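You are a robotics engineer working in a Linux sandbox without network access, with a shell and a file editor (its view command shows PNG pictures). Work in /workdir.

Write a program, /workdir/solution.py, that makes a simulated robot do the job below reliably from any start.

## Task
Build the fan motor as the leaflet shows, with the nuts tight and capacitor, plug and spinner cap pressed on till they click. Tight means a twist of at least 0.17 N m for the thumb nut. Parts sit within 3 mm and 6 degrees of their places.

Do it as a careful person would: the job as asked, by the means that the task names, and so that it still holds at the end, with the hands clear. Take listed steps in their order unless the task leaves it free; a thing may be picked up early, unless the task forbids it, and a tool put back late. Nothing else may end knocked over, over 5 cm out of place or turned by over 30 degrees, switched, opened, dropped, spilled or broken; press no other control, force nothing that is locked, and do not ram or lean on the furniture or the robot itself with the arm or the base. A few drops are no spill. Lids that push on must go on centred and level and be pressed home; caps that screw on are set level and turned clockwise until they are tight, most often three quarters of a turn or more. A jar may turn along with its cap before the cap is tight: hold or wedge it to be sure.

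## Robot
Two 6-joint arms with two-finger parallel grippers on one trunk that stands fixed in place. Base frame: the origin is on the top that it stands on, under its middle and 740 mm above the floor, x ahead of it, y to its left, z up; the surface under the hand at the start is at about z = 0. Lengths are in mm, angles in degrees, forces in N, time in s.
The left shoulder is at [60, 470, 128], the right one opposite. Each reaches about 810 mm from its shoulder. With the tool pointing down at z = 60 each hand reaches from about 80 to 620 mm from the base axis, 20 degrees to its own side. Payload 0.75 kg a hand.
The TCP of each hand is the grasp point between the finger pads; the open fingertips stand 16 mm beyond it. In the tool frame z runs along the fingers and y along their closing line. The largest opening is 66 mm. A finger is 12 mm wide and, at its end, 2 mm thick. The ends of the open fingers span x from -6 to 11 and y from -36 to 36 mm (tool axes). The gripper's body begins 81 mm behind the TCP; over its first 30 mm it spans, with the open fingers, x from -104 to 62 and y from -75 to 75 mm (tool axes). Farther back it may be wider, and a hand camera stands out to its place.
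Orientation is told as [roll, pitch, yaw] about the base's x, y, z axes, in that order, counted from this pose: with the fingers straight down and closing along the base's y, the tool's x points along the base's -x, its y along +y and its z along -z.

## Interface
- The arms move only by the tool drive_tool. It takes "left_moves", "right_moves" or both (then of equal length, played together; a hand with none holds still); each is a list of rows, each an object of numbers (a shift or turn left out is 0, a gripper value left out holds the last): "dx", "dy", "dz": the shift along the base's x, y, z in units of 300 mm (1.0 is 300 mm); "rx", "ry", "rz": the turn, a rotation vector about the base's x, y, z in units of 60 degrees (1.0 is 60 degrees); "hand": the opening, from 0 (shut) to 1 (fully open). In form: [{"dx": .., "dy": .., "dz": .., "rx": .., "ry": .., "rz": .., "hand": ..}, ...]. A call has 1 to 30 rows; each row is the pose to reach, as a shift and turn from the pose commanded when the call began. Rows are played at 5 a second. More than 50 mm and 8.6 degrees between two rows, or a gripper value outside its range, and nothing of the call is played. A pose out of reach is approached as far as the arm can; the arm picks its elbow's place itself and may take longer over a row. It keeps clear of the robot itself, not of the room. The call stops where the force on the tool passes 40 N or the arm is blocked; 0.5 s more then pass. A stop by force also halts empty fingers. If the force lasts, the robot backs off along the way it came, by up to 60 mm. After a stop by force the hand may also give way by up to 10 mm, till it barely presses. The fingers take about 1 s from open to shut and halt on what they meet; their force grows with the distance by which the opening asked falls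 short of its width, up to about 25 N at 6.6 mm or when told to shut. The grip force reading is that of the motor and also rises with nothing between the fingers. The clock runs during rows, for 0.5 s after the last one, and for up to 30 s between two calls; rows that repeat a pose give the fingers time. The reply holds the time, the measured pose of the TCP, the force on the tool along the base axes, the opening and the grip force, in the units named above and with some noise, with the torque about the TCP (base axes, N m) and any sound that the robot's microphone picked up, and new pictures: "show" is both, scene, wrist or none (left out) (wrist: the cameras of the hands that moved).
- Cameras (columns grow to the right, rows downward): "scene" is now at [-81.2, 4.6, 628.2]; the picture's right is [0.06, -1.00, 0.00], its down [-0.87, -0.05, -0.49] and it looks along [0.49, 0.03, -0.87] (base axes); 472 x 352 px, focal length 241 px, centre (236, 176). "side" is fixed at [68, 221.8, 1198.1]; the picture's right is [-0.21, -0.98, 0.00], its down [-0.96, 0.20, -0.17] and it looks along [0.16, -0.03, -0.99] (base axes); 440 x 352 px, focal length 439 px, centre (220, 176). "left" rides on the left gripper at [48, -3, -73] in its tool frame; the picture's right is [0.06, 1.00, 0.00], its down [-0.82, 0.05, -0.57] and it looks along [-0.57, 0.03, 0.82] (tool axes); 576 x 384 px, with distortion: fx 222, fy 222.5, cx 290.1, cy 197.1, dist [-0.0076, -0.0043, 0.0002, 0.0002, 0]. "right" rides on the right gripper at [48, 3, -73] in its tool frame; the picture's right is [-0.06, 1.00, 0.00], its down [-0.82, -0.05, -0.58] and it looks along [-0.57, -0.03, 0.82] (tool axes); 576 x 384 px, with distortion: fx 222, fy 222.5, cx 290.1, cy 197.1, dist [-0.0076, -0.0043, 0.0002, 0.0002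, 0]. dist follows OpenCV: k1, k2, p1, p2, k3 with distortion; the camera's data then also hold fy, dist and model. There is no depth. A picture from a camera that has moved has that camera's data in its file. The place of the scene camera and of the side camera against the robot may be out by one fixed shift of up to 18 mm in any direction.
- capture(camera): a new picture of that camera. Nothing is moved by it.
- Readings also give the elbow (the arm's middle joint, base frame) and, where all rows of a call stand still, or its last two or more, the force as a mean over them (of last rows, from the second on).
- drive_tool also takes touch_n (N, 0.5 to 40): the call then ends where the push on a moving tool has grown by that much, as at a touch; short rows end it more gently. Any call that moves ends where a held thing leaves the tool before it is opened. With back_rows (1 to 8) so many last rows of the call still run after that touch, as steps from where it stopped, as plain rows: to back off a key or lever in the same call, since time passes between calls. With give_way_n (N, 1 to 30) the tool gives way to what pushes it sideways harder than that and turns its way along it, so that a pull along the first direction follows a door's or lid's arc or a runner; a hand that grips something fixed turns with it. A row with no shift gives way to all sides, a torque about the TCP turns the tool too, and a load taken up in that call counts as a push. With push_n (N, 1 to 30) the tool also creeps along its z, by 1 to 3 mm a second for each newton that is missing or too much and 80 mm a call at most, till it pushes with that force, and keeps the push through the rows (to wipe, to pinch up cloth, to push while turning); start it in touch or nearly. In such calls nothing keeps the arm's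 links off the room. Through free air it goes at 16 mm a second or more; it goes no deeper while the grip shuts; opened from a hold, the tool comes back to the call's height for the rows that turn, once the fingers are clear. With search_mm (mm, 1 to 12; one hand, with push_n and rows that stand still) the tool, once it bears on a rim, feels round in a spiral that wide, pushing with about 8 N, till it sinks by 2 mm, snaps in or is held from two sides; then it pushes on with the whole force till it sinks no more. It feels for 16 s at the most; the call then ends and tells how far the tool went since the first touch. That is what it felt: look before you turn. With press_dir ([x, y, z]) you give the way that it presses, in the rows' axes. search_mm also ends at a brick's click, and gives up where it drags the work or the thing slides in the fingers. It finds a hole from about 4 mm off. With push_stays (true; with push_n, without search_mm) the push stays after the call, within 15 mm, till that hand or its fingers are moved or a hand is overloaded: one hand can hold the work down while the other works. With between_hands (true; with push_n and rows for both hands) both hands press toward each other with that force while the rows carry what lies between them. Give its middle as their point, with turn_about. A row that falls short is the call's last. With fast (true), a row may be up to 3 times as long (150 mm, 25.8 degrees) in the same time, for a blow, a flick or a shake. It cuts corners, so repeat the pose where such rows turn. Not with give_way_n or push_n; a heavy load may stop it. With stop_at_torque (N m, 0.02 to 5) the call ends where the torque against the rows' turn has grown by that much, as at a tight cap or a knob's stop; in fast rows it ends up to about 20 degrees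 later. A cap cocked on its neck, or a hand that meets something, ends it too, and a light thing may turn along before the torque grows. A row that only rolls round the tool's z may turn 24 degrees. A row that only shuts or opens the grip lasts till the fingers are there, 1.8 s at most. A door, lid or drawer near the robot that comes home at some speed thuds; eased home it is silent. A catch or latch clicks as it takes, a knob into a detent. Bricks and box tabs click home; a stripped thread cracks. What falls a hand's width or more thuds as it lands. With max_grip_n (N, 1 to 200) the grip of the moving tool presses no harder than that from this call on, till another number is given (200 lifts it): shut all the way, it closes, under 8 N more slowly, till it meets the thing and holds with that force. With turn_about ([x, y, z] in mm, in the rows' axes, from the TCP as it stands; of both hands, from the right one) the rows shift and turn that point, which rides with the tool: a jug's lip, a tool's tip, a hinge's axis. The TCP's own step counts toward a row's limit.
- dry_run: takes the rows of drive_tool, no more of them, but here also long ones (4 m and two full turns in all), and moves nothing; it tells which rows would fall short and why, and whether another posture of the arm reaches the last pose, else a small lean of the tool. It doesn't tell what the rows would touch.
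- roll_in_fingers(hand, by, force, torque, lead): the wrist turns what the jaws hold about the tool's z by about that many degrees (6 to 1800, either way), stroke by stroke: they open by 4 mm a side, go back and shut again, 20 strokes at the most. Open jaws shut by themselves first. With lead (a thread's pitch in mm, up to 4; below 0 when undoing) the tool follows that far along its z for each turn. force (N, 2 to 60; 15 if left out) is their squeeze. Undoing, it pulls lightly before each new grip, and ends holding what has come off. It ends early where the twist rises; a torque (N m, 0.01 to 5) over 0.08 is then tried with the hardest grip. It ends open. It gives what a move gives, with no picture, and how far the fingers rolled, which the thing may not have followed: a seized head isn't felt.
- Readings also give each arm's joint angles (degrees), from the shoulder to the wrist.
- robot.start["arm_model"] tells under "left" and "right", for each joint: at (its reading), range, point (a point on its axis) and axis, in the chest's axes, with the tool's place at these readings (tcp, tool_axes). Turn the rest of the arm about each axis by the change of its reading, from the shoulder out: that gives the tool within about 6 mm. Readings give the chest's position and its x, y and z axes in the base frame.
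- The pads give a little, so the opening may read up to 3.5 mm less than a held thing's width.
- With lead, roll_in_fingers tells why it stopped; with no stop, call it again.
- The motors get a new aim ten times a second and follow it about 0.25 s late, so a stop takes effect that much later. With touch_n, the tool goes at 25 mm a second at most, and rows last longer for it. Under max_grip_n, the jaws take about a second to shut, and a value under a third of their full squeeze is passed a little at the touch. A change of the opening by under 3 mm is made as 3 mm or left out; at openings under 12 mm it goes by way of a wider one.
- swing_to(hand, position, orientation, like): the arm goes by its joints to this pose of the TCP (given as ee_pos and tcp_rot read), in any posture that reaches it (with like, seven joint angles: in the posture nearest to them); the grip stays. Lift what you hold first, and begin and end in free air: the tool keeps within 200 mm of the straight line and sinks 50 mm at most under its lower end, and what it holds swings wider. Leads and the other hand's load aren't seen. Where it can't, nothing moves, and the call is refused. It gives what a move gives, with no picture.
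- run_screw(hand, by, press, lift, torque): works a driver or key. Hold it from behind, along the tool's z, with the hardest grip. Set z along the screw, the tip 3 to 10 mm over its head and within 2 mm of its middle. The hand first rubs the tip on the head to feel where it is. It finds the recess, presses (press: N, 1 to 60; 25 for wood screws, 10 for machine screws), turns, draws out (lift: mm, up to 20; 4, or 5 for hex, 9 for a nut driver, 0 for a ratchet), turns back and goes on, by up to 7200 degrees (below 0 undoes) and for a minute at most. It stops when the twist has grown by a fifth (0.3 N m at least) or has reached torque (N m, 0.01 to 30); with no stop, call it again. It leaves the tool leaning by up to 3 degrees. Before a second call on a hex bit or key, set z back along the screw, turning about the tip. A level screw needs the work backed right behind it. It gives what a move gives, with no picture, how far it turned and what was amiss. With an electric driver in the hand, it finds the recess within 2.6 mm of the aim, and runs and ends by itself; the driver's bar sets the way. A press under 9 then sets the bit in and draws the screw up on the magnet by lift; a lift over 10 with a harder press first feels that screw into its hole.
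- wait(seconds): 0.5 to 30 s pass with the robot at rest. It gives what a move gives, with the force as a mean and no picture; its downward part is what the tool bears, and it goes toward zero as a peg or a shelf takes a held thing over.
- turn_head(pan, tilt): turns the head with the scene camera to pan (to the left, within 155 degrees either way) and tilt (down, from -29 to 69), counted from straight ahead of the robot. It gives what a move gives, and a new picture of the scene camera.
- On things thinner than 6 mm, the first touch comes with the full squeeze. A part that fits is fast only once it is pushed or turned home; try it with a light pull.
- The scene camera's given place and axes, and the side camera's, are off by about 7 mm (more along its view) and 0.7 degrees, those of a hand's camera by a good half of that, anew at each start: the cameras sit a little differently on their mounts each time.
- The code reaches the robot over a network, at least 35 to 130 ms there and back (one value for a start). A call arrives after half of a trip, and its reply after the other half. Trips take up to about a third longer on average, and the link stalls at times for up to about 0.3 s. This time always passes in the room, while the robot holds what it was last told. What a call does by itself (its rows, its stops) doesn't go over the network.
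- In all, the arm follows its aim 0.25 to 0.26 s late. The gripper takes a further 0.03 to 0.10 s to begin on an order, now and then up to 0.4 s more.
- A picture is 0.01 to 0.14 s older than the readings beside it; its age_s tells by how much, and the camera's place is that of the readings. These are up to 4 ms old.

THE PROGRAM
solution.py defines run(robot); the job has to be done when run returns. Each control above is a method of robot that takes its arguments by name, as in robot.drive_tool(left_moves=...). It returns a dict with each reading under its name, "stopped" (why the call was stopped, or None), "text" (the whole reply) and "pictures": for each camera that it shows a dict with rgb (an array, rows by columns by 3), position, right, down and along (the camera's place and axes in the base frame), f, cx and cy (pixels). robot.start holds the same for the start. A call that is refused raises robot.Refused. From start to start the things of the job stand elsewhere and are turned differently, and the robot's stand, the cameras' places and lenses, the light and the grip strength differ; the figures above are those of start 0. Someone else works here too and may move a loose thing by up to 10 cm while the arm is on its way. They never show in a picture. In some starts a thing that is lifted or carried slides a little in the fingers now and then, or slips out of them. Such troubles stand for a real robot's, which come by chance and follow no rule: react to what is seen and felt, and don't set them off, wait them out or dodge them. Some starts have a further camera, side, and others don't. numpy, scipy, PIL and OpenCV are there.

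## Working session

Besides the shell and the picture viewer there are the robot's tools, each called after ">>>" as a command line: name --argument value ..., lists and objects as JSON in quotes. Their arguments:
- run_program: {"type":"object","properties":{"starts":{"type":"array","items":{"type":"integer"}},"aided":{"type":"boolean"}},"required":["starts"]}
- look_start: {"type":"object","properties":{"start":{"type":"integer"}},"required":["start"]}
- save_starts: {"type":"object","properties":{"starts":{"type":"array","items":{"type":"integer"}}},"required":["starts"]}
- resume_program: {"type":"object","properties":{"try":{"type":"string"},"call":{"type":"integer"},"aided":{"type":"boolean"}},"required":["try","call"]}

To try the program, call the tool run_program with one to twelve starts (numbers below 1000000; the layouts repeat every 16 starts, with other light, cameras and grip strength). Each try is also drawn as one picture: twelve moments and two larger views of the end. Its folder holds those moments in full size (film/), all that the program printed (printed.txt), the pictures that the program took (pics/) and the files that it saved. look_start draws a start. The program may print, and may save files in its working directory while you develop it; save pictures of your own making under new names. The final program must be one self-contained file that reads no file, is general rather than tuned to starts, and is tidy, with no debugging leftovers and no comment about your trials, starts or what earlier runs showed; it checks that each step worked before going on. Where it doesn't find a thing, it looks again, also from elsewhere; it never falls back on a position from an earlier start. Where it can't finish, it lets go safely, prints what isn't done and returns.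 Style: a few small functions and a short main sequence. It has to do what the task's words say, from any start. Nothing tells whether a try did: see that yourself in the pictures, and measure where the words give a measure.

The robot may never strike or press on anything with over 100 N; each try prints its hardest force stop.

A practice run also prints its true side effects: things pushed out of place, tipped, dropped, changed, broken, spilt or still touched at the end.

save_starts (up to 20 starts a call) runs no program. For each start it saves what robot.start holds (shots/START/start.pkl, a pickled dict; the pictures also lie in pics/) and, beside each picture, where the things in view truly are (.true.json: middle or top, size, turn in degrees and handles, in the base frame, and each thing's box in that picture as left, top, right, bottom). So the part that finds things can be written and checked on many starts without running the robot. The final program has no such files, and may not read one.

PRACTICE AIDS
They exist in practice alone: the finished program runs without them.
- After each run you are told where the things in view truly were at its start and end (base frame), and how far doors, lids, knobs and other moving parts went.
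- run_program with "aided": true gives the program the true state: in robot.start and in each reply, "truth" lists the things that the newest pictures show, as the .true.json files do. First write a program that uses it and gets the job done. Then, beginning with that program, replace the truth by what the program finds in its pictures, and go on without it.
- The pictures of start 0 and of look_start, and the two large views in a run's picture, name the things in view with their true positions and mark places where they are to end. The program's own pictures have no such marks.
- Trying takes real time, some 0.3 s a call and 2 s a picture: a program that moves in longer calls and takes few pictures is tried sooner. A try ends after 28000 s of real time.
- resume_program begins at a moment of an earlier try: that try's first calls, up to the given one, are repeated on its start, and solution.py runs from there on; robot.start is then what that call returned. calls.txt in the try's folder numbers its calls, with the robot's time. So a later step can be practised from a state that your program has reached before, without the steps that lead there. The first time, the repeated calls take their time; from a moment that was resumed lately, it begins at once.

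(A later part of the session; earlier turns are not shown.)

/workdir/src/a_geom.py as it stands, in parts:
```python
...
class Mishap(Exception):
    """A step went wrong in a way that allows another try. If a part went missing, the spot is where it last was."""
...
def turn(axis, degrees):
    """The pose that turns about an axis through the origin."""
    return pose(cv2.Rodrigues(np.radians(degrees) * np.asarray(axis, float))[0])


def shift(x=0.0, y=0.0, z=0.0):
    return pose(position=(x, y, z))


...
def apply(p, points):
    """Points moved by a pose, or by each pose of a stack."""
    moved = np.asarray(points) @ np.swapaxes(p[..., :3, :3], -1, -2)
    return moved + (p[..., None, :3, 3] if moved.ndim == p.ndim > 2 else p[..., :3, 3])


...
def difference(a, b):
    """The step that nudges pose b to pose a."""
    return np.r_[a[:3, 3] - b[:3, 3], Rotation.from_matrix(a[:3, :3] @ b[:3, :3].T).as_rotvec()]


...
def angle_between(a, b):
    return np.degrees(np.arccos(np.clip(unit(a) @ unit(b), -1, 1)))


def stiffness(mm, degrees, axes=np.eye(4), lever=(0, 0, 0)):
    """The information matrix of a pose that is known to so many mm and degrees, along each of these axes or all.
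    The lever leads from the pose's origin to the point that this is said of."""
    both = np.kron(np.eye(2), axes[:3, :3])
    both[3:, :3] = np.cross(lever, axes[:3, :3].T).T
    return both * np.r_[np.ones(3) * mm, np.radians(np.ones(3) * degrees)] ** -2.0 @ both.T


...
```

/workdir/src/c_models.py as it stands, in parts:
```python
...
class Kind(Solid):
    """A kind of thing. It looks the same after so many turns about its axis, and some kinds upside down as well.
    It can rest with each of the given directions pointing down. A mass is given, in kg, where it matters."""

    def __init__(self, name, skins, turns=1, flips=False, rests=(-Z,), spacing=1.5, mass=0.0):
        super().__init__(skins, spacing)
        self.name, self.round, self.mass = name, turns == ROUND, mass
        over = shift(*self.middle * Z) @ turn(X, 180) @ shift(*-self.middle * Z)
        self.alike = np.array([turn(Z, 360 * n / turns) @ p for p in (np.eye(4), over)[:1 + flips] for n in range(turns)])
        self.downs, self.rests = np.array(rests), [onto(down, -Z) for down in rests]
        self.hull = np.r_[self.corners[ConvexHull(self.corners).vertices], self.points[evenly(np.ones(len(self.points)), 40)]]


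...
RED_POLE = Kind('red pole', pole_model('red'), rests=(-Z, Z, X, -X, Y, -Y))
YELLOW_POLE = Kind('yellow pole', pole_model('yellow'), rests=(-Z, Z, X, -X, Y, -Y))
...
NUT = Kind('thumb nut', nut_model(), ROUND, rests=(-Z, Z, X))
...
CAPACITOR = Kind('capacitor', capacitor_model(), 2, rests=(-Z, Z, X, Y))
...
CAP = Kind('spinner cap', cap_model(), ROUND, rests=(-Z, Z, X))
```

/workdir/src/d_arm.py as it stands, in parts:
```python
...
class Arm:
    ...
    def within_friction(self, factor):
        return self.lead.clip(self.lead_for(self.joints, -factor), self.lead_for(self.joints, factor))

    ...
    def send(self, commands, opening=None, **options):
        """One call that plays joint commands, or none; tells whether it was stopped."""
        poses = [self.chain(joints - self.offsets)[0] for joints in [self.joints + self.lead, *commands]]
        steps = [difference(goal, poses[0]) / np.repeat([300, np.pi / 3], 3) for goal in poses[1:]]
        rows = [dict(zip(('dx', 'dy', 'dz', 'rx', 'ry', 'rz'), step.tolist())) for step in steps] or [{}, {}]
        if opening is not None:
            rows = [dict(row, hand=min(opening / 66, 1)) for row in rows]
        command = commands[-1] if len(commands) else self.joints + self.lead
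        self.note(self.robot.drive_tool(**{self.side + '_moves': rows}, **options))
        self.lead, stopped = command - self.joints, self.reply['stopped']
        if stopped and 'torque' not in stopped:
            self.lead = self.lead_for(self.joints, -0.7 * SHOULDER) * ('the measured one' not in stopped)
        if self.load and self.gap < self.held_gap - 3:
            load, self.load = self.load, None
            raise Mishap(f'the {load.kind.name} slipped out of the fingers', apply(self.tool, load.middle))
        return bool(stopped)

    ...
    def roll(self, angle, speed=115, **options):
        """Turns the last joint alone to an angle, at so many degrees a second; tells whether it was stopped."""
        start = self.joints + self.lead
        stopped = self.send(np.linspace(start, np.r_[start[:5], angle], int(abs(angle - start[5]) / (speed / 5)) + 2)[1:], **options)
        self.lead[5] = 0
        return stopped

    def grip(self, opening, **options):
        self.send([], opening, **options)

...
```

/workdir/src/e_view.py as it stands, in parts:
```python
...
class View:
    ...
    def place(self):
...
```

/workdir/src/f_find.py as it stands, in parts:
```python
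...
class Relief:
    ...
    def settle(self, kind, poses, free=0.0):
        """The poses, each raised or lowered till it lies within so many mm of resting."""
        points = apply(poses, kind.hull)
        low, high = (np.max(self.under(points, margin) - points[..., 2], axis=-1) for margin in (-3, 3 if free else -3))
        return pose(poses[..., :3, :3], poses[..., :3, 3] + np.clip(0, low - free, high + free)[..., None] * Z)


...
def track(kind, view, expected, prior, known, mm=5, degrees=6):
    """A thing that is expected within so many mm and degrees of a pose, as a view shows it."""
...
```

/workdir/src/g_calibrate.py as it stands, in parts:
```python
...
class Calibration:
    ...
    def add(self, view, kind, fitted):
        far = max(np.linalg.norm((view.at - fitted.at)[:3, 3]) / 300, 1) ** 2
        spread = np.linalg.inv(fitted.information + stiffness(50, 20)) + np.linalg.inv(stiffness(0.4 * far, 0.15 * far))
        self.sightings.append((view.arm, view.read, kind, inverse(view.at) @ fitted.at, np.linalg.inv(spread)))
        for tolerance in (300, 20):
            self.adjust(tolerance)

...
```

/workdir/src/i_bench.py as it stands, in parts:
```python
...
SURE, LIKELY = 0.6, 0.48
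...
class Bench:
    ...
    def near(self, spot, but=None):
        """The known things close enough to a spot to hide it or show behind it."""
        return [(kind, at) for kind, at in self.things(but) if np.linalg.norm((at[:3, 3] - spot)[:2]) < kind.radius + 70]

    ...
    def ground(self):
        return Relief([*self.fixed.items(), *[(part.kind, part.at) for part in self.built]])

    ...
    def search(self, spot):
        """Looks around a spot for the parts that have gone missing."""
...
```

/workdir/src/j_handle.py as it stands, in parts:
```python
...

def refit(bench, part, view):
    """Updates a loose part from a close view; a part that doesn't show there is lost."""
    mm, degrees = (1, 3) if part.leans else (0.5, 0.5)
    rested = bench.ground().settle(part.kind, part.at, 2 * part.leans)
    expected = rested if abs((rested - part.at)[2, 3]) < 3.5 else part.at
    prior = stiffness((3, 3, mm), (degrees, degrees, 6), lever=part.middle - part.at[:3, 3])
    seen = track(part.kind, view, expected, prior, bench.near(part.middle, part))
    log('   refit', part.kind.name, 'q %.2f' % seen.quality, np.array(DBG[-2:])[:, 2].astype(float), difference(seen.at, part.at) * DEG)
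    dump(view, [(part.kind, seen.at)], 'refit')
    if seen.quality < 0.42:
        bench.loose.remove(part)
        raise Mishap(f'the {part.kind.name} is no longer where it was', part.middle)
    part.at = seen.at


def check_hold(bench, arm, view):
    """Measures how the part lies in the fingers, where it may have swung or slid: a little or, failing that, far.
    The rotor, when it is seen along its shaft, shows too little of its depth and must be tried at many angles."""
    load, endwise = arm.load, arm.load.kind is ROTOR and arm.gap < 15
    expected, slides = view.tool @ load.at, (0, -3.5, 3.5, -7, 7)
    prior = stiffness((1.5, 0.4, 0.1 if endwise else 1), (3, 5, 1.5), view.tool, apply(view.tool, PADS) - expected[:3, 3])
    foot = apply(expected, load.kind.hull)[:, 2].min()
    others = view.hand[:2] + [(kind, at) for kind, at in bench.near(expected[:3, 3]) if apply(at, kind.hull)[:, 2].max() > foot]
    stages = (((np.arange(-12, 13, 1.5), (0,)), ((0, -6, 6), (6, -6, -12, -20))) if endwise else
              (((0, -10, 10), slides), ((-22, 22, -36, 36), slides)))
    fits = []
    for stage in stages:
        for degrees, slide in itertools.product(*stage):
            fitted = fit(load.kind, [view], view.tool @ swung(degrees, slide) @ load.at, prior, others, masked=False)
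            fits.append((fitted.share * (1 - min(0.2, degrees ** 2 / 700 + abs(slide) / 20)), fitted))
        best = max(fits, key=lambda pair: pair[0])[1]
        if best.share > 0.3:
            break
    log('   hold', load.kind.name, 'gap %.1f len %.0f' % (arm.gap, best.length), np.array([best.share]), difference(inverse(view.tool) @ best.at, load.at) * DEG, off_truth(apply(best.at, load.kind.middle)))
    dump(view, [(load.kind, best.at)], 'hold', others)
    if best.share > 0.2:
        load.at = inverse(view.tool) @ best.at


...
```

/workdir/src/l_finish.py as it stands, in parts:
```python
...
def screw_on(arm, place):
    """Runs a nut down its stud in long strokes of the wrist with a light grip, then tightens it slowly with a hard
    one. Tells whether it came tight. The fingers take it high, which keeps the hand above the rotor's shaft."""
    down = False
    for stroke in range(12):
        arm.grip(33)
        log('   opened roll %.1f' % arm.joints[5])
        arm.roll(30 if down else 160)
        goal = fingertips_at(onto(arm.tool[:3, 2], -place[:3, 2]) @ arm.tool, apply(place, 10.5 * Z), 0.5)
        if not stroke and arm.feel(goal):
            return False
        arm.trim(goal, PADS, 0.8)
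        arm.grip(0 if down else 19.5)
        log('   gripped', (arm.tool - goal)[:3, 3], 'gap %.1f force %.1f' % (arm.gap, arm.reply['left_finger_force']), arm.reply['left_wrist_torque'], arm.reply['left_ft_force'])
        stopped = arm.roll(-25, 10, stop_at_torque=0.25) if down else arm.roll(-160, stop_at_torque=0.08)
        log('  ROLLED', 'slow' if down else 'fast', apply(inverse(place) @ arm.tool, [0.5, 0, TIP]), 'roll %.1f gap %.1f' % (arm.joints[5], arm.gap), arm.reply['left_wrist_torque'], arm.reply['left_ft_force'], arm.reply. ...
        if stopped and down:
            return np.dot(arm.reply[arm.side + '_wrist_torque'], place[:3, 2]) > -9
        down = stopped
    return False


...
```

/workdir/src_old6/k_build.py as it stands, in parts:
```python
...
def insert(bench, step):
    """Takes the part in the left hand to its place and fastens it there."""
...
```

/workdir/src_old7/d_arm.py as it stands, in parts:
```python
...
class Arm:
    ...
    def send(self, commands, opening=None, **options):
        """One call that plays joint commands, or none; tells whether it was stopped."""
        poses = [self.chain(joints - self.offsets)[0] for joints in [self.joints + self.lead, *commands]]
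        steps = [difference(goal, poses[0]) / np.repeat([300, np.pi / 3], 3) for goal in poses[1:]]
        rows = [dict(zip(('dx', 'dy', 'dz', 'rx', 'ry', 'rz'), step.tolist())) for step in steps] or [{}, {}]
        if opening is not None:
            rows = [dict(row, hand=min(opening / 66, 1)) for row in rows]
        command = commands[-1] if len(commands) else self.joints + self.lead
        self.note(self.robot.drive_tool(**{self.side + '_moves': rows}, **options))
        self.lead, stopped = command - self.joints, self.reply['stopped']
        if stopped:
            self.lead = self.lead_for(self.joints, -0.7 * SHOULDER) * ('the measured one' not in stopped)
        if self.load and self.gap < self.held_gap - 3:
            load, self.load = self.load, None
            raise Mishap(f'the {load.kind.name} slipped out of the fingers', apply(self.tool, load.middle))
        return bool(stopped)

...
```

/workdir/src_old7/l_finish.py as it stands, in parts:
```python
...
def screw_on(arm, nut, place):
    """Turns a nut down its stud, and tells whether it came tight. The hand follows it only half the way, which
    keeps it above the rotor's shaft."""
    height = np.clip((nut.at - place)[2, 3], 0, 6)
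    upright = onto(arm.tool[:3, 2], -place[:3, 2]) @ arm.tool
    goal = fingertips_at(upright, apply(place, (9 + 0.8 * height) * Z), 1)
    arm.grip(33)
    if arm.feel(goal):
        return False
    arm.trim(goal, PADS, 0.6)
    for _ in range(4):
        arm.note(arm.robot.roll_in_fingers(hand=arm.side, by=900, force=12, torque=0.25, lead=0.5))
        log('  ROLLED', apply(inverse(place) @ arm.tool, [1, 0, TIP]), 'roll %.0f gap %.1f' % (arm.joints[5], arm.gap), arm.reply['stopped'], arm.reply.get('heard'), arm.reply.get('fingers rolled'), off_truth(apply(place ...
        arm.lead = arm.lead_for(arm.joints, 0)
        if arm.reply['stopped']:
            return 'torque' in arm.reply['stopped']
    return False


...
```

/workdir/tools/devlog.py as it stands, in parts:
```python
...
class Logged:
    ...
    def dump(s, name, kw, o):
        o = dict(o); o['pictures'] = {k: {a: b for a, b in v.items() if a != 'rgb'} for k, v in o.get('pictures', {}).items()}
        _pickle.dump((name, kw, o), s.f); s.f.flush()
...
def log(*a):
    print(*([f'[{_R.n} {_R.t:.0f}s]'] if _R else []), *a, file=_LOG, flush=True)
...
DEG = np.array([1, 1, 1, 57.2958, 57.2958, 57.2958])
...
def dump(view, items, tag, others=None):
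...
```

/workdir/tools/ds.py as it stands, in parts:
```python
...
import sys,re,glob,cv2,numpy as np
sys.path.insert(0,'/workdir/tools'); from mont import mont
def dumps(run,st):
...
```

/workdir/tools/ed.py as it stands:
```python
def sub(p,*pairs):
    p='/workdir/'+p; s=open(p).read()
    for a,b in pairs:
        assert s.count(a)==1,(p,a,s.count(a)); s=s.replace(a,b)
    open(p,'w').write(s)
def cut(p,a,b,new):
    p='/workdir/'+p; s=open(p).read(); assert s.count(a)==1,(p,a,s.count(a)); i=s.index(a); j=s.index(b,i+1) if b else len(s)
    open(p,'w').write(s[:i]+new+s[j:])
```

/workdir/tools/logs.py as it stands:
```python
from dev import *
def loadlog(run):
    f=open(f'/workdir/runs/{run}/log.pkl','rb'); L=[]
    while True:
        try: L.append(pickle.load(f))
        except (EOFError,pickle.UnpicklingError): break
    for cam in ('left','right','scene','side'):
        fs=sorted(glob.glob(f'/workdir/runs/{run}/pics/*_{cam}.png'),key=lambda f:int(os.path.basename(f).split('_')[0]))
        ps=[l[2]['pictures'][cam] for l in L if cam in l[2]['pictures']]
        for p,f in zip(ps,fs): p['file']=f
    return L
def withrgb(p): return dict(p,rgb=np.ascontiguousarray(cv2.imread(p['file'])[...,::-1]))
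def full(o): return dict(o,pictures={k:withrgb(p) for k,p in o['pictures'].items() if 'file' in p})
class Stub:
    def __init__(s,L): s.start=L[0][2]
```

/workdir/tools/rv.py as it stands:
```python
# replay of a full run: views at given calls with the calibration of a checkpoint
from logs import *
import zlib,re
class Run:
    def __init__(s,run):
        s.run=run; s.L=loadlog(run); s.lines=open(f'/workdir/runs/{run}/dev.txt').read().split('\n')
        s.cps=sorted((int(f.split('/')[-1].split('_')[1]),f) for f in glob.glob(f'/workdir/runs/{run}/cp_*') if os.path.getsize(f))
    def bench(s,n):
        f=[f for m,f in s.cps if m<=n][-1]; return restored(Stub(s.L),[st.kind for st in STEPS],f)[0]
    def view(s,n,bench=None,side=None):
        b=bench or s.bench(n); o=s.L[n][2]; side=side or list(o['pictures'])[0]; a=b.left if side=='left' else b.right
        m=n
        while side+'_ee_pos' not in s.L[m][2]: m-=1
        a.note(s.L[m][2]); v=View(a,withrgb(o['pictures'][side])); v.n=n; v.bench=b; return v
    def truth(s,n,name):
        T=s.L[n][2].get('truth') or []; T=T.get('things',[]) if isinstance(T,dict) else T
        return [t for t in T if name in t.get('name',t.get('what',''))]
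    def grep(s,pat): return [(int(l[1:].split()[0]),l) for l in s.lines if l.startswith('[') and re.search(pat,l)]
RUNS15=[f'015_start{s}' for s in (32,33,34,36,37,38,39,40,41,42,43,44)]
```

```bash
cd /workdir; cat > /tmp/p5.py <<'EOF'
import sys; sys.path.insert(0,'/workdir/tools')
from ed import *
sub('src/d_arm.py', ("if stopped and 'torque' not in stopped:", "if stopped:"))
cut('src/d_arm.py', "        start = self.joints + self.lead\n        stopped = self.send(np.lin", "    def grip(", """        start = self.joints + self.within_friction(1)
        return self.send(np.linspace(start, np.r_[start[:5], angle], int(abs(angle - start[5]) / (speed / 5)) + 2), **options)

""")
sub('src/l_finish.py', ("            return np.dot(arm.reply[arm.side + '_wrist_torque'], place[:3, 2]) > -9\n        down = stopped", "            return 'torque' in arm.reply['stopped']\n        down = stopped"),
("        log('   opened roll %.1f' % arm.joints[5])\n", ""))
EOF
python3 /tmp/p5.py; awk '/STEP 4/,/STEP 6/' runs/015_start41/dev.txt | grep -vE "trim off|base share|plans|fitting|over rim|guide" | sed -E 's/ +/ /g' | cut -c1-170 | head -90
```

```text
[200 582s] STEP 4 yellow pole cpu 70
[200 582s] plan yellow pole [149.14 73.27 24.1 ] direct left cost 0.3 lean 0 width 13 tool tilt 1
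[202 591s] refit yellow pole q 0.71 [0.44 0.44] [ 0.25 0.09 0.92 0.29 0.06 -0.23]
[205 595s] at grip [ 0.7 0.28 -0. 0.36 -0.3 0.13] push -0.6
[206 597s] gripped gap 12.5 (width 13.2) force 32.4
[207 599s] hold yellow pole gap 12.5 len 603 [0.4 0.4] [-0.79 0.46 -0.01 -0.44 -1.1 -0.69] TRUE [-1.9 2.2 1.2] tilt 0
[209 608s] hold yellow pole gap 12.5 len 601 [0.37 0.37] [ 0.06 -0.17 -0.3 0.09 -0.13 0.55] TRUE [-2.3 3.4 -0.2] tilt 1
[215 616s] dipped 37.5 [-0.36 0.8 31.62 0.37 -0.17 0.03] push -0.9
[221 622s] dipped 26.1 [-0.06 -0.08 22.12 0.08 -0.38 -0.01] push 0.7
[223 626s] sunk [-0.23 -0.24 2.73 -0.2 -0.31 -0.09] push -3.1
[223 626s] PECK yellow pole (0, 0) height 2.7 IN
[225 629s] SEEN yellow pole released at 2.4 [0.71] [ 0.08 -0.1 -0.1 0.7 -1.23 -0.41] sits TRUE [-1.6 3.6 -0.3] tilt 1
[225 629s] STEP 5 yellow pole cpu 72
[225 629s] plan yellow pole [ 105.83 -286.97 12.78] move right cost 12.4 lean 90 width 28 tool tilt 0
[229 646s] refit yellow pole q 1.02 [0.62 0.62] [-1.27 -1.18 0.97 0.51 0.32 0.04]
[233 651s] at grip [1.13 0.31 0.96 0.21 0.46 0.99] push -0.9
[234 652s] gripped gap 26.2 (width 27.6) force 32.9
[235 654s] hold yellow pole gap 26.2 len 544 [0.44 0.44] [-0.72 -0.05 -0.08 0.26 -0.02 1.32] TRUE [1.9 1.3 1. ] tilt 90
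[235 654s] put yellow pole cost 8.466596284281437 at [192.5 -54. 25.77] axis [ 1. -0. 0.]
[236 658s] STOP stopped in row 7 (right hand): the held thing left the tool; the commanded pose is now the measured one
[236 658s] MISHAP the yellow pole slipped out of the fingers [ 105.8 -288.22 138.15]
[240 675s] spot [ 168. -324.22] yellow pole q 0.77 ev 156 [ 162. -321. 13.] t91; yellow pole q 0.70 ev 137 [ 163. -321. 13.] t90;
[240 675s] spot [ 189. -342.22] yellow pole q 0.70 ev 130 [ 164. -322. 14.] t90; yellow pole q 0.60 ev 95 [ 166. -324. 13.] t90;
[240 675s] plan yellow pole [ 162.31 -320.71 13. ] move right cost 6.0 lean 45 width 13 tool tilt 46
[241 680s] refit yellow pole q 0.58 [0.31 0.36] [ 0.82 -2.18 0.42 -0.2 0.14 -0.12]
[244 684s] at grip [ 0.12 -0.1 0.92 -0.45 0.27 -0.23] push 0.8
[245 686s] gripped gap 12.5 (width 13.2) force 32.1
[246 688s] hold yellow pole gap 12.5 len 372 [0.26 0.26] [-0.23 0.04 1.32 1.3 0.18 0.42] TRUE [3. 4.7 1.7] tilt 90
[246 688s] put yellow pole cost 2.2901702381754436 at [218. -54.06 12. ] axis [-0. -0. 1.]
[249 705s] hold yellow pole gap 12.5 len 360 [0.26 0.26] [0.48 0.14 0.98 0.34 0.95 0.03] TRUE [-0.8 -0. -3.4] tilt 0
[252 709s] down [ 1.33 -1.3 4.01 -0.23 0.77 -0.06] push 1.7
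[254 712s] refit yellow pole q 0.54 [0.29 0.29] [-0.71 -0.03 -0.12 0.56 0.3 0.2 ]
[254 712s] plan yellow pole [219.09 -55.48 37.38] direct left cost 0.3 lean 0 width 13 tool tilt 1
[258 731s] refit yellow pole q 0.49 [0.32 0.31] [ 0.61 -1.43 0.26 0.36 0.25 -0.6 ]
[263 737s] at grip [ 0.13 -2.22 1.28 0.48 -0.16 -0.33] push -1.6
[264 739s] gripped gap 12.5 (width 13.2) force 31.9
[265 741s] hold yellow pole gap 12.5 len 606 [0.33 0.33] [ 0.92 0.77 1.33 -0.89 0.13 -0.97] TRUE [-0.4 2.1 1. ] tilt 0
[267 749s] hold yellow pole gap 12.5 len 608 [0.29 0.29] [-0.21 0.05 0.43 -0.1 0.15 -0.41] TRUE [-1.9 3.3 0.2] tilt 0
[273 757s] dipped 37.5 [-2.35 2.49 34.42 -0.31 -0.02 -0.44] push 0.5
[279 764s] dipped 26.1 [-1.66 -0.59 26.38 -0.72 0.09 -0.3 ] push 8.0
[279 764s] PECK yellow pole (0, 0) height 26.4 blocked 0.3
[280 765s] hold yellow pole gap 12.5 len 605 [0.31 0.31] [ 0.02 -1.3 -0.26 1.43 -0.16 0.73] TRUE [-0.7 3.3 0.3] tilt 2
[286 772s] dipped 26.1 [ 0.7 -0.5 26.38 -0.6 0.08 -0.59] push 6.2
[286 772s] PECK yellow pole (-1.1, 0) height 26.4 blocked 0.3
[287 774s] hold yellow pole gap 12.5 len 608 [0.3 0.3] [ 0.05 -0.24 0.09 0.3 0.43 0.04] TRUE [-0.7 2.7 0.5] tilt 1
[291 780s] dipped 26.1 [-0.93 -0.28 26.23 0.26 -0.08 -0.37] push 7.5
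[291 780s] PECK yellow pole (1.1, 0) height 26.2 blocked 0.1
[292 781s] hold yellow pole gap 12.5 len 618 [0.27 0.27] [ 0.09 0.32 0.13 -0.33 0.56 0.01] TRUE [-1.3 3.6 0.4] tilt 1
[297 788s] dipped 26.1 [-0.99 -0.49 26.18 -0.13 0.29 -0.48] push 7.6
[297 788s] PECK yellow pole (-0.5, 0.8) height 26.2 blocked 0.1
[298 789s] hold yellow pole gap 12.5 len 620 [0.3 0.3] [ 0.11 -0.65 -0.09 0.73 0.16 0.2 ] TRUE [-0.6 3. 0.6] tilt 0
[304 797s] dipped 26.1 [-0.14 1.39 26.47 0.43 0.22 -0.36] push 5.0
[304 797s] PECK yellow pole (-0.5, -0.8) height 26.5 blocked 0.4
[305 798s] hold yellow pole gap 12.5 len 619 [0.3 0.3] [ 0.1 0.43 0.33 -0.43 0.07 -0.14] TRUE [-1.3 2.7 0.1] tilt 1
[309 804s] dipped 26.1 [-0.5 -0.09 25.92 0.8 0.58 -0.45] push 7.5
[309 804s] PECK yellow pole (-2, 0) height 25.9 blocked -0.2
[310 806s] hold yellow pole gap 12.5 len 621 [0.31 0.31] [ 0.16 -0.03 0.11 0.02 0.28 -0.2 ] TRUE [-1.1 3.1 1.1] tilt 1
[316 813s] dipped 26.1 [ 0.66 -1.2 25.44 -0.41 0.4 -0.41] push 9.6
[316 813s] PECK yellow pole (0, 0) height 25.4 blocked -0.7
[317 814s] hold yellow pole gap 12.5 len 619 [0.3 0.3] [-0.22 -0.32 0.01 0.35 -0.17 0.12] TRUE [-1.2 2.9 0.8] tilt 1
[323 822s] dipped 26.1 [ 0.81 -0.49 25.52 -0.37 0.61 -0.54] push 7.0
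[323 822s] PECK yellow pole (2, 0) height 25.5 blocked -0.6
[324 823s] hold yellow pole gap 12.5 len 619 [0.3 0.3] [-0.1 0.17 0.25 -0.19 0.08 0.11] TRUE [-1.2 3.7 1.3] tilt 1
[328 828s] dipped 26.1 [ 0.65 -0.45 25.61 0.37 0.05 -0.42] push 9.5
[328 828s] PECK yellow pole (0.5, 1.2) height 25.6 blocked -0.5
[329 830s] hold yellow pole gap 12.5 len 621 [0.29 0.29] [ 0.13 0.01 -0.16 -0.04 0.04 0.1 ] TRUE [-1. 2.8 0.5] tilt 1
[334 836s] dipped 26.1 [-0.63 0.53 25.63 0.24 0.05 -0.25] push 7.9
[334 836s] PECK yellow pole (0.5, -1.2) height 25.6 blocked -0.5
[335 838s] hold yellow pole gap 12.5 len 622 [0.3 0.3] [ 0.19 0.11 0.09 -0.05 0.16 -0.32] TRUE [-1.8 2.8 0.3] tilt 1
[336 840s] mishap the yellow pole would not go in
[336 840s] MISHAP the yellow pole would not go in None
[336 840s] put yellow pole cost 0.6179020166929567 at [128.05 113.97 0. ] axis [ 0. -0. 1.]
[338 849s] STOP stopped in row 9 (left hand): the held thing left the tool; the commanded pose is now the measured one
[338 849s] MISHAP the yellow pole slipped out of the fingers [126.13 113.96 46.79]
[340 857s] spot [135. 107.96] yellow pole q 0.77 ev 168 [130. 96. 14.] t90; yellow pole q 0.69 ev 133 [130. 96. 14.] t90;
[340 857s] spot [120. 62.96] yellow pole q 0.70 ev 124 [130. 94. 12.] t95; yellow pole q 0.60 ev 98 [128. 92. 14.] t90;
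[340 857s] plan yellow pole [130.28 96.09 13.85] move left cost 8.9 lean 90 width 13 tool tilt 0
[341 867s] refit yellow pole q 0.74 [0.43 0.42] [ 0.12 -0.02 0.39 0.07 -0.32 -0.13]
[344 871s] at grip [-0.32 -0.34 0.7 -0.01 0.11 0.25] push 0.4
[345 873s] gripped gap 12.5 (width 13.2) force 31.9
[346 875s] hold yellow pole gap 12.5 len 1584 [0.37 0.37] [ 0.58 -0.06 0.05 -0.58 1.07 -0.38] TRUE [-1.9 1.5 -0.1] tilt 91
[346 875s] put yellow pole cost 5.711752867026609 at [109.2 136.05 14.18] axis [ 0.5 -0.87 0. ]
[347 880s] hold yellow pole gap 12.5 len 1606 [0.43 0.43] [ 0.14 0.25 0.28 -1.23 -0.64 0.15] TRUE [-1.8 0.4 0.2] tilt 89
[350 885s] down [ 0.61 1.55 -0.43 -0.09 0.2 -0.22] push 0.1
[352 888s] refit yellow pole q 0.76 [0.45 0.45] [-0.63 0.42 0.35 0.14 -0.2 -0.13]
[352 888s] plan yellow pole [121.85 115.88 14.52] move left cost 4.4 lean 52 width 13 tool tilt 38
[353 893s] refit yellow pole q 0.83 [0.46 0.49] [ 0.88 -1.81 -0.19 0.38 0.48 -0.09]
[356 898s] at grip [ 0.36 -0.37 0.57 -0.25 0.5 -0.34] push -2.0
[357 899s] gripped gap 12.5 (width 13.2) force 31.9
[358 901s] hold yellow pole gap 12.5 len 1366 [0.47 0.47] [-0.22 -0.52 0.37 -0.18 -0.04 -1.01] TRUE [-2. 2.9 0.2] tilt 91
```

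```bash
cd /workdir; cat tools/ds.py; python3 tools/ds.py 015 41 229 268 "" 4 0.8
```

```text
# montage of dump pictures by call number: ds.py RUN START lo hi [tags regex] [cols] [scale]
import sys,re,glob,cv2,numpy as np
sys.path.insert(0,'/workdir/tools'); from mont import mont
def dumps(run,st):
    L=[l for l in open(f'/workdir/runs/{run}_start{st}/dev.txt') if re.search(r'\]\s+(base share|guide |SEEN|refit|hold )',l)]
    F=sorted(glob.glob(f'/workdir/runs/{run}_start{st}/d_*.jpg'),key=lambda f:int(f.split('/')[-1].split('_')[1]))
    return [(int(l[1:].split()[0]),f,l) for l,f in zip(L,F)]
if __name__=='__main__':
    run,st,lo,hi=sys.argv[1:5]; tags=sys.argv[5] if len(sys.argv)>5 else '.'; cols=int(sys.argv[6]) if len(sys.argv)>6 else 4; sc=float(sys.argv[7]) if len(sys.argv)>7 else 1
    F=[f for n,f,l in dumps(run,st) if int(lo)<=n<=int(hi) and re.search(tags,f.split('/')[-1])][:24]
    mont(F,'/workdir/view/m.png',cols,sc,labels=['']*len(F)); print(len(F))
11
```

View /workdir/view/m.png

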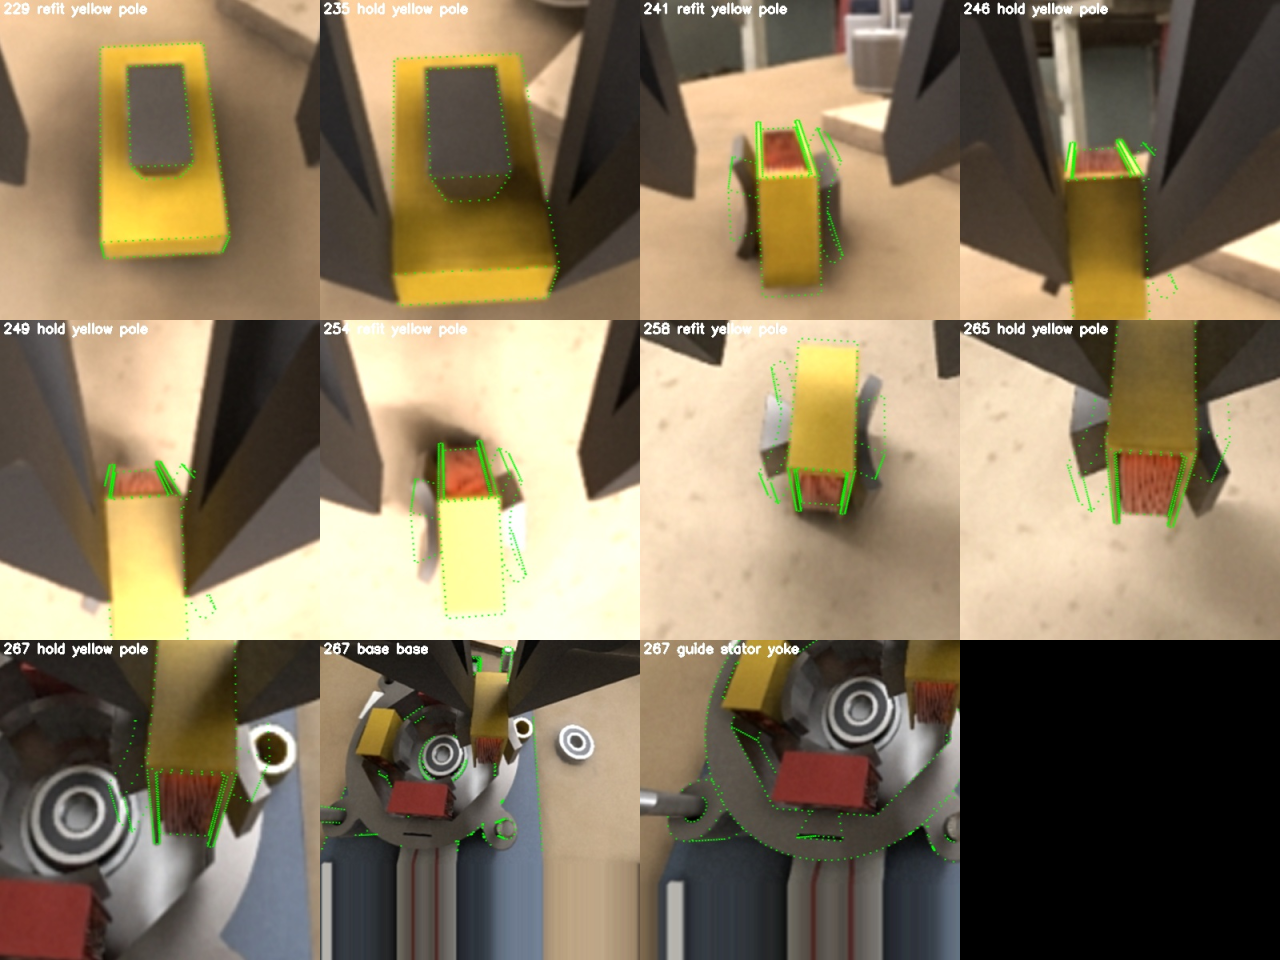

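```bash
cd /workdir; cat > tools/u3.py <<'EOF'
from rv import *
import time
def twins(kind):
    m=kind.middle if kind not in (RED_POLE,YELLOW_POLE) else np.array([0,0,25.5])
    T=[shift(*m)@turn(a,180)@shift(*-m) for a in (Z,X,Y)]
    return T if kind in (RED_POLE,YELLOW_POLE) else T[1:2] if kind in (NUT,CAP,CAPACITOR) else []
res=collections.defaultdict(list)
for run in RUNS15:
    R=Run(run); seen=set()
    for n,l in R.grep(r' refit '):
        cp=max(m for m,f in R.cps if m<=n)
        if cp in seen: continue
        seen.add(cp); b=R.bench(n)
        pl=[l for m,l in R.grep(r' plan ') if cp<=m<=n][-1]; mid=np.array(re.search(r'\] +plan .*?\[(.*?)\]',pl)[1].split(),float)
        part=min(b.loose,key=lambda p:np.linalg.norm(p.middle-mid))
        if not twins(part.kind) or np.linalg.norm(part.middle-mid)>3: continue
        v=R.view(n,b); q=[]; t=time.time()
        for T in [np.eye(4)]+twins(part.kind):
            at=part.at@T; mm, degrees = (1, 3) if part.leans else (0.5, 0.5)
            rested = b.ground().settle(part.kind, at, 2 * part.leans)
            expected = rested if abs((rested - at)[2, 3]) < 3.5 else at
            q.append(track(part.kind,v,expected,stiffness((3,3,mm),(degrees,degrees,6),lever=apply(at,part.kind.middle)-at[:3,3]),b.near(part.middle,part)).quality)
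        tilt=angle_between(part.at[:3,2],Z)
        res[part.kind.name[-4:],int(round(tilt/90))].append((round(q[0],2),*np.round(np.array(q[1:])-q[0],2)))
for k,v in sorted(res.items()):
    v=np.array(v); print(k,len(v),'q',np.percentile(v[:,0],[0,50]),'margins max',v[:,1:].max(0),'2nd',np.sort(v[:,1:],0)[-2] if len(v)>1 else '','median',np.median(v[:,1:],0))
print(time.time()-t)
EOF
timeout 570 python3 tools/u3.py
```

```text
(' cap', 0) 2 q [0.61 0.89] margins max [-0.36] 2nd [-0.37] median [-0.36]
(' cap', 1) 2 q [0.82 0.91] margins max [-0.21] 2nd [-0.51] median [-0.36]
(' cap', 2) 1 q [0.99 0.99] margins max [-0.46] 2nd  median [-0.46]
(' nut', 0) 28 q [0.69 0.91] margins max [-0.17] 2nd [-0.22] median [-0.3]
(' nut', 1) 3 q [0.71 0.79] margins max [-0.18] 2nd [-0.25] median [-0.25]
('itor', 1) 5 q [0.73 0.84] margins max [-0.06] 2nd [-0.13] median [-0.15]
('pole', 0) 44 q [0.6  0.75] margins max [-0.11 -0.12 -0.22] 2nd [-0.13 -0.14 -0.28] median [-0.2  -0.25 -0.37]
('pole', 1) 4 q [0.63 0.73] margins max [-0.07 -0.02 -0.1 ] 2nd [-0.18 -0.11 -0.24] median [-0.21 -0.13 -0.32]
0.1386408805847168
```

```bash
cd /workdir; cat > /tmp/p6.py <<'EOF'
import sys; sys.path.insert(0,'/workdir/tools')
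from ed import *
sub('src/c_models.py', ("""        self.downs, self.rests""", """        self.twins = [p for p in (turn(Z, 180), over, over @ turn(Z, 180)) if not any(np.allclose(p, same) for same in self.alike)]
        self.downs, self.rests"""),
("""It looks the same after so many turns about its axis, and some kinds upside down as well.
    It can rest with each of the given directions pointing down. A mass is given, in kg, where it matters.""",
"""It looks the same after so many turns about its axis, and some kinds upside down as well;
    its twins are the other half turns, which it may be mistaken for. It can rest with each of the given directions
    pointing down. A mass is given, in kg, where it matters."""))
cut('src/j_handle.py', 'def refit(', 'def check_hold', '''def refit(bench, part, view):
    """Updates a loose part from a close view; a part that doesn't show there is lost."""
    def tracked(at):
        rested = ground.settle(part.kind, at, 2 * part.leans)
        prior = stiffness((3, 3, mm), (degrees, degrees, 6), lever=at[:3, :3] @ part.kind.middle)
        return track(part.kind, view, rested if abs((rested - at)[2, 3]) < 3.5 else at, prior, bench.near(part.middle, part))

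    ground, (mm, degrees) = bench.ground(), (1, 3) if part.leans else (0.5, 0.5)
    seen, *twins = [tracked(part.at @ twin) for twin in [np.eye(4), *part.kind.twins]]
    log('   refit', part.kind.name, 'q %.2f' % seen.quality, np.array([twin.quality for twin in twins]), difference(seen.at, part.at) * DEG)
    dump(view, [(part.kind, seen.at)], 'refit')
    twin = max(twins, key=lambda twin: twin.quality, default=seen)
    if twin.quality > max(seen.quality + 0.04, LIKELY):
        part.at = twin.at
        raise Mishap(f'the {part.kind.name} lies the other way round')
    if seen.quality < 0.42:
        bench.loose.remove(part)
        raise Mishap(f'the {part.kind.name} is no longer where it was', part.middle)
    part.at = seen.at


''')
sub('src/l_finish.py', ("tries=7", "tries=9"))
EOF
python3 /tmp/p6.py; for s in 42 39; do echo == $s; awk '/STEP 14/,/STEP 15/' runs/015_start$s/dev.txt | grep -E "PECK|pressed|SEEN|TAMPED|MISHAP| plan " | sed -E 's/ +/ /g; s/PECK plug//; s/height//' | cut -c1-130 | awk '{printf "%s | ", $0} NR%3==0 {print ""}'; done
```

```text
== 42
[649 2802s] plan plug [ 550.66 -131.21 4.31] move right cost 14.1 lean 128 width 24 tool tilt 37 | [665 2847s] plan plug [256.84 -48.11 17.95] move right cost 5.3 lean 52 width 24 tool tilt 37 | [678 2882s] MISHAP the plug is no longer where it was [254.2 -47.23 29.95] | 
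[680 2892s] plan plug [255.74 -47.55 29.95] direct left cost 0.2 lean 0 width 24 tool tilt 0 | [684 2911s] MISHAP the plug is no longer where it was [255.74 -47.55 29.95] | [688 2926s] plan plug [257.24 -47.71 29.74] direct left cost 0.2 lean 0 width 24 tool tilt 0 | 
[702 2958s]  (0, 0)  6.1 blocked -2.9 | [709 2966s]  (-1.1, 0)  9.2 blocked 0.2 | [716 2975s]  (1.1, 0)  10.3 blocked 1.3 | 
[721 2982s]  (-0.5, 0.8)  7.1 blocked -1.9 | [725 2987s]  (-0.5, -0.8)  10.3 blocked 1.3 | [732 2995s]  (-2, 0)  10.6 blocked 1.6 | 
[738 3002s]  (0, 0)  10.9 blocked 1.9 | [744 3010s]  (2, 0)  10.6 blocked 1.6 | [750 3017s]  (0.5, 1.2)  7.9 blocked -1.1 | 
[756 3025s]  (0.5, -1.2)  10.8 blocked 1.8 | [758 3028s] MISHAP the plug would not go in None | [764 3041s] plan plug [326.76 288.53 17.66] direct left cost 0.0 lean 0 width 24 tool tilt 1 | 
[776 3063s]  (0, 0)  9.4 blocked 0.4 | [781 3069s]  (-1.1, 0)  8.7 blocked -0.3 | [788 3077s]  (1.1, 0)  3.6 IN | 
[790 3081s] pressed 14 short by 11.2 push 5.4 snap | [792 3084s] SEEN plug released at -0.7 [0.77] [ 0.07 -1.51 0.03 -3.21 -0.32 -0.18] sits TRUE [ -3.7 -46.8 12.2] tilt 1 | == 39
[616 2400s] plan plug [101.14 72.61 5.5 ] move left cost 10.0 lean 90 width 24 tool tilt 0 | [630 2441s] plan plug [109.34 149.51 5.45] move left cost 4.7 lean 45 width 24 tool tilt 45 | [642 2474s] plan plug [113.24 180.93 17.95] direct left cost 0.1 lean 0 width 24 tool tilt 0 | 
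[661 2508s]  (0, 0)  6.5 blocked -2.5 | [670 2519s]  (-1.1, 0)  5.7 blocked -3.3 | [679 2529s]  (1.1, 0)  6.0 blocked -3.0 | 
[688 2540s]  (-0.5, 0.8)  4.7 blocked -4.3 | [695 2549s]  (-0.5, -0.8)  4.3 IN | [697 2551s] pressed 14 short by 16.5 push -0.4 None | 
[699 2555s] pressed 22 short by 15.7 push 3.8 None | [701 2558s] SEEN plug released at 4.1 [0.64 0.84 0.84] [-1.39 -0.44 3.51 9.65 -3.04 0.32] OFF TRUE [ 6. -49.6 9.3] tilt 2 | [708 2568s] pressed 22 short by 21.1 push 2.9 None | 
[710 2572s] pressed 30 short by 16.9 push 24.4 None | [710 2572s] TAMPED 6.9 | [712 2575s] SEEN plug released at 0.0 [0.55 0.58 0.48] [ 1.36 -1.21 -0.12 5.02 1.23 -0.01] OFF TRUE [ 1.7 -50.4 12.5] tilt 2 | 
[718 2583s] pressed 22 short by -1.2 push 4.7 None | [720 2585s] pressed 30 short by 0.2 push -1.9 None | [720 2585s] TAMPED -9.8 | 
[722 2588s] SEEN plug released at 0.0 [0.47] [ 0.34 -1.58 0.04 2.41 -0.02 -0.54] sits TRUE [ 3.3 -50.8 12. ] tilt 2 | [728 2597s] pressed 22 short by 0.1 push 1.9 None | [730 2599s] pressed 30 short by 0.2 push -1.4 None | 
[730 2599s] TAMPED -9.8 | [732 2602s] SEEN plug released at 0.0 [0.46] [ 0.32 -1.67 0.06 3.06 0.37 0.24] sits TRUE [ 3.2 -50.5 12.1] tilt 2 | [738 2610s] pressed 22 short by 0.2 push 1.7 None | 
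[740 2612s] pressed 30 short by -0.3 push 1.3 None | [740 2612s] TAMPED -10.3 | [742 2615s] SEEN plug released at 0.0 [0.44] [ 0.36 -1.57 0.06 2.64 -0.3 -0.52] sits TRUE [ 3.5 -50.5 12. ] tilt 2 | 
[742 2615s] MISHAP the plug does not sit in its place [314.75 213.36 42.09] | [755 2676s] plan plug [312.5 197.55 40.04] move left cost 10.5 lean 98 width 24 tool tilt 44 | [769 2714s] plan plug [277.93 294.15 5.36] move left cost 4.8 lean 52 width 24 tool tilt 37 | 
[783 2747s] plan plug [285.1 318.15 16.04] direct left cost 0.2 lean 0 width 24 tool tilt 0 | [785 2754s] MISHAP the plug is no longer where it was [285.1 318.15 16.04] | [792 2778s] plan plug [287.8 292.77 17.39] direct left cost 0.2 lean 0 width 24 tool tilt 0 | 
[813 2824s]  (0, 0)  5.3 blocked -3.7 | [822 2835s]  (-1.1, 0)  5.5 blocked -3.5 | [829 2844s]  (1.1, 0)  6.5 blocked -2.5 | 
[836 2852s]  (-0.5, 0.8)  7.4 blocked -1.6 | [843 2861s]  (-0.5, -0.8)  7.6 blocked -1.4 | [847 2866s]  (-2, 0)  7.6 blocked -1.4 | 
[853 2874s]  (0, 0)  7.6 blocked -1.4 | [859 2881s]  (2, 0)  7.7 blocked -1.3 | [865 2889s]  (0.5, 1.2)  7.3 blocked -1.7 | 
[871 2896s]  (0.5, -1.2)  8.0 blocked -1.0 | [873 2899s] MISHAP the plug would not go in None | [879 2912s] plan plug [312.51 294.14 17.52] direct left cost 0.0 lean 0 width 24 tool tilt 1 | 
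[895 2942s]  (0, 0)  6.3 blocked -2.7 | [904 2953s]  (-1.1, 0)  6.4 blocked -2.6 | [913 2964s]  (1.1, 0)  6.3 blocked -2.7 | 
[921 2973s]  (-0.5, 0.8)  6.3 blocked -2.7 | [930 2984s]  (-0.5, -0.8)  6.2 blocked -2.8 | [939 2995s]  (-2, 0)  5.7 blocked -3.3 | 
[947 3004s]  (0, 0)  6.0 blocked -3.0 | [956 3014s]  (2, 0)  6.2 blocked -2.8 | [965 3025s]  (0.5, 1.2)  5.3 blocked -3.7 | 
[972 3033s]  (0.5, -1.2)  5.8 blocked -3.2 | [974 3036s] MISHAP the plug would not go in None | 
```

```bash
cd /workdir; awk '/STEP 14/,/STEP 15/' runs/015_start39/dev.txt | grep -E "hold plug" | sed -E 's/ +/ /g; s/TRUE.*//; s/hold plug//' | awk -F'[][]' '{split($2,a," "); if (a[1]>790 && a[1]<830 || a[1]>878 && a[1]<910) print}' | cut -c1-120; python3 tools/ds.py 015 39 795 905 "hold" 4 0.8
```

```text
[801 2796s]  gap 22.8 len 339 [0.48 0.48] [-0.11 -0.17 1.28 0.93 1.33 0.53] 
[804 2812s]  gap 22.8 len 332 [0.39 0.39] [-0.12 1.06 1.28 -2.34 1.46 -0.76] 
[805 2815s]  gap 22.8 len 324 [0.4 0.4] [-0.36 -0.95 0.69 1.91 0.12 0.59] 
[814 2826s]  gap 22.8 len 323 [0.41 0.33] [-2.14 -0.03 -0.93 0.28 -7.03 0.08] 
[823 2836s]  gap 22.8 len 334 [0.41 0.41] [ 2.04 -0.16 -0.33 0.45 3.5 0.04] 
[885 2922s]  gap 22.8 len 324 [0.53 0.53] [-0.81 0.55 2.4 -0.44 2.53 0.09] 
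[888 2934s]  gap 22.8 len 321 [0.39 0.39] [-0.12 0.04 0.24 -0.46 -0.29 -0.3 ] 
[896 2944s]  gap 22.8 len 318 [0.4 0.4] [ 1.1 0.45 -0.29 -1.12 1.92 -0.6 ] 
[905 2954s]  gap 22.8 len 320 [0.38 0.38] [-1.06 -0.9 0.19 1.94 -1.84 0.7 ] 
18
```

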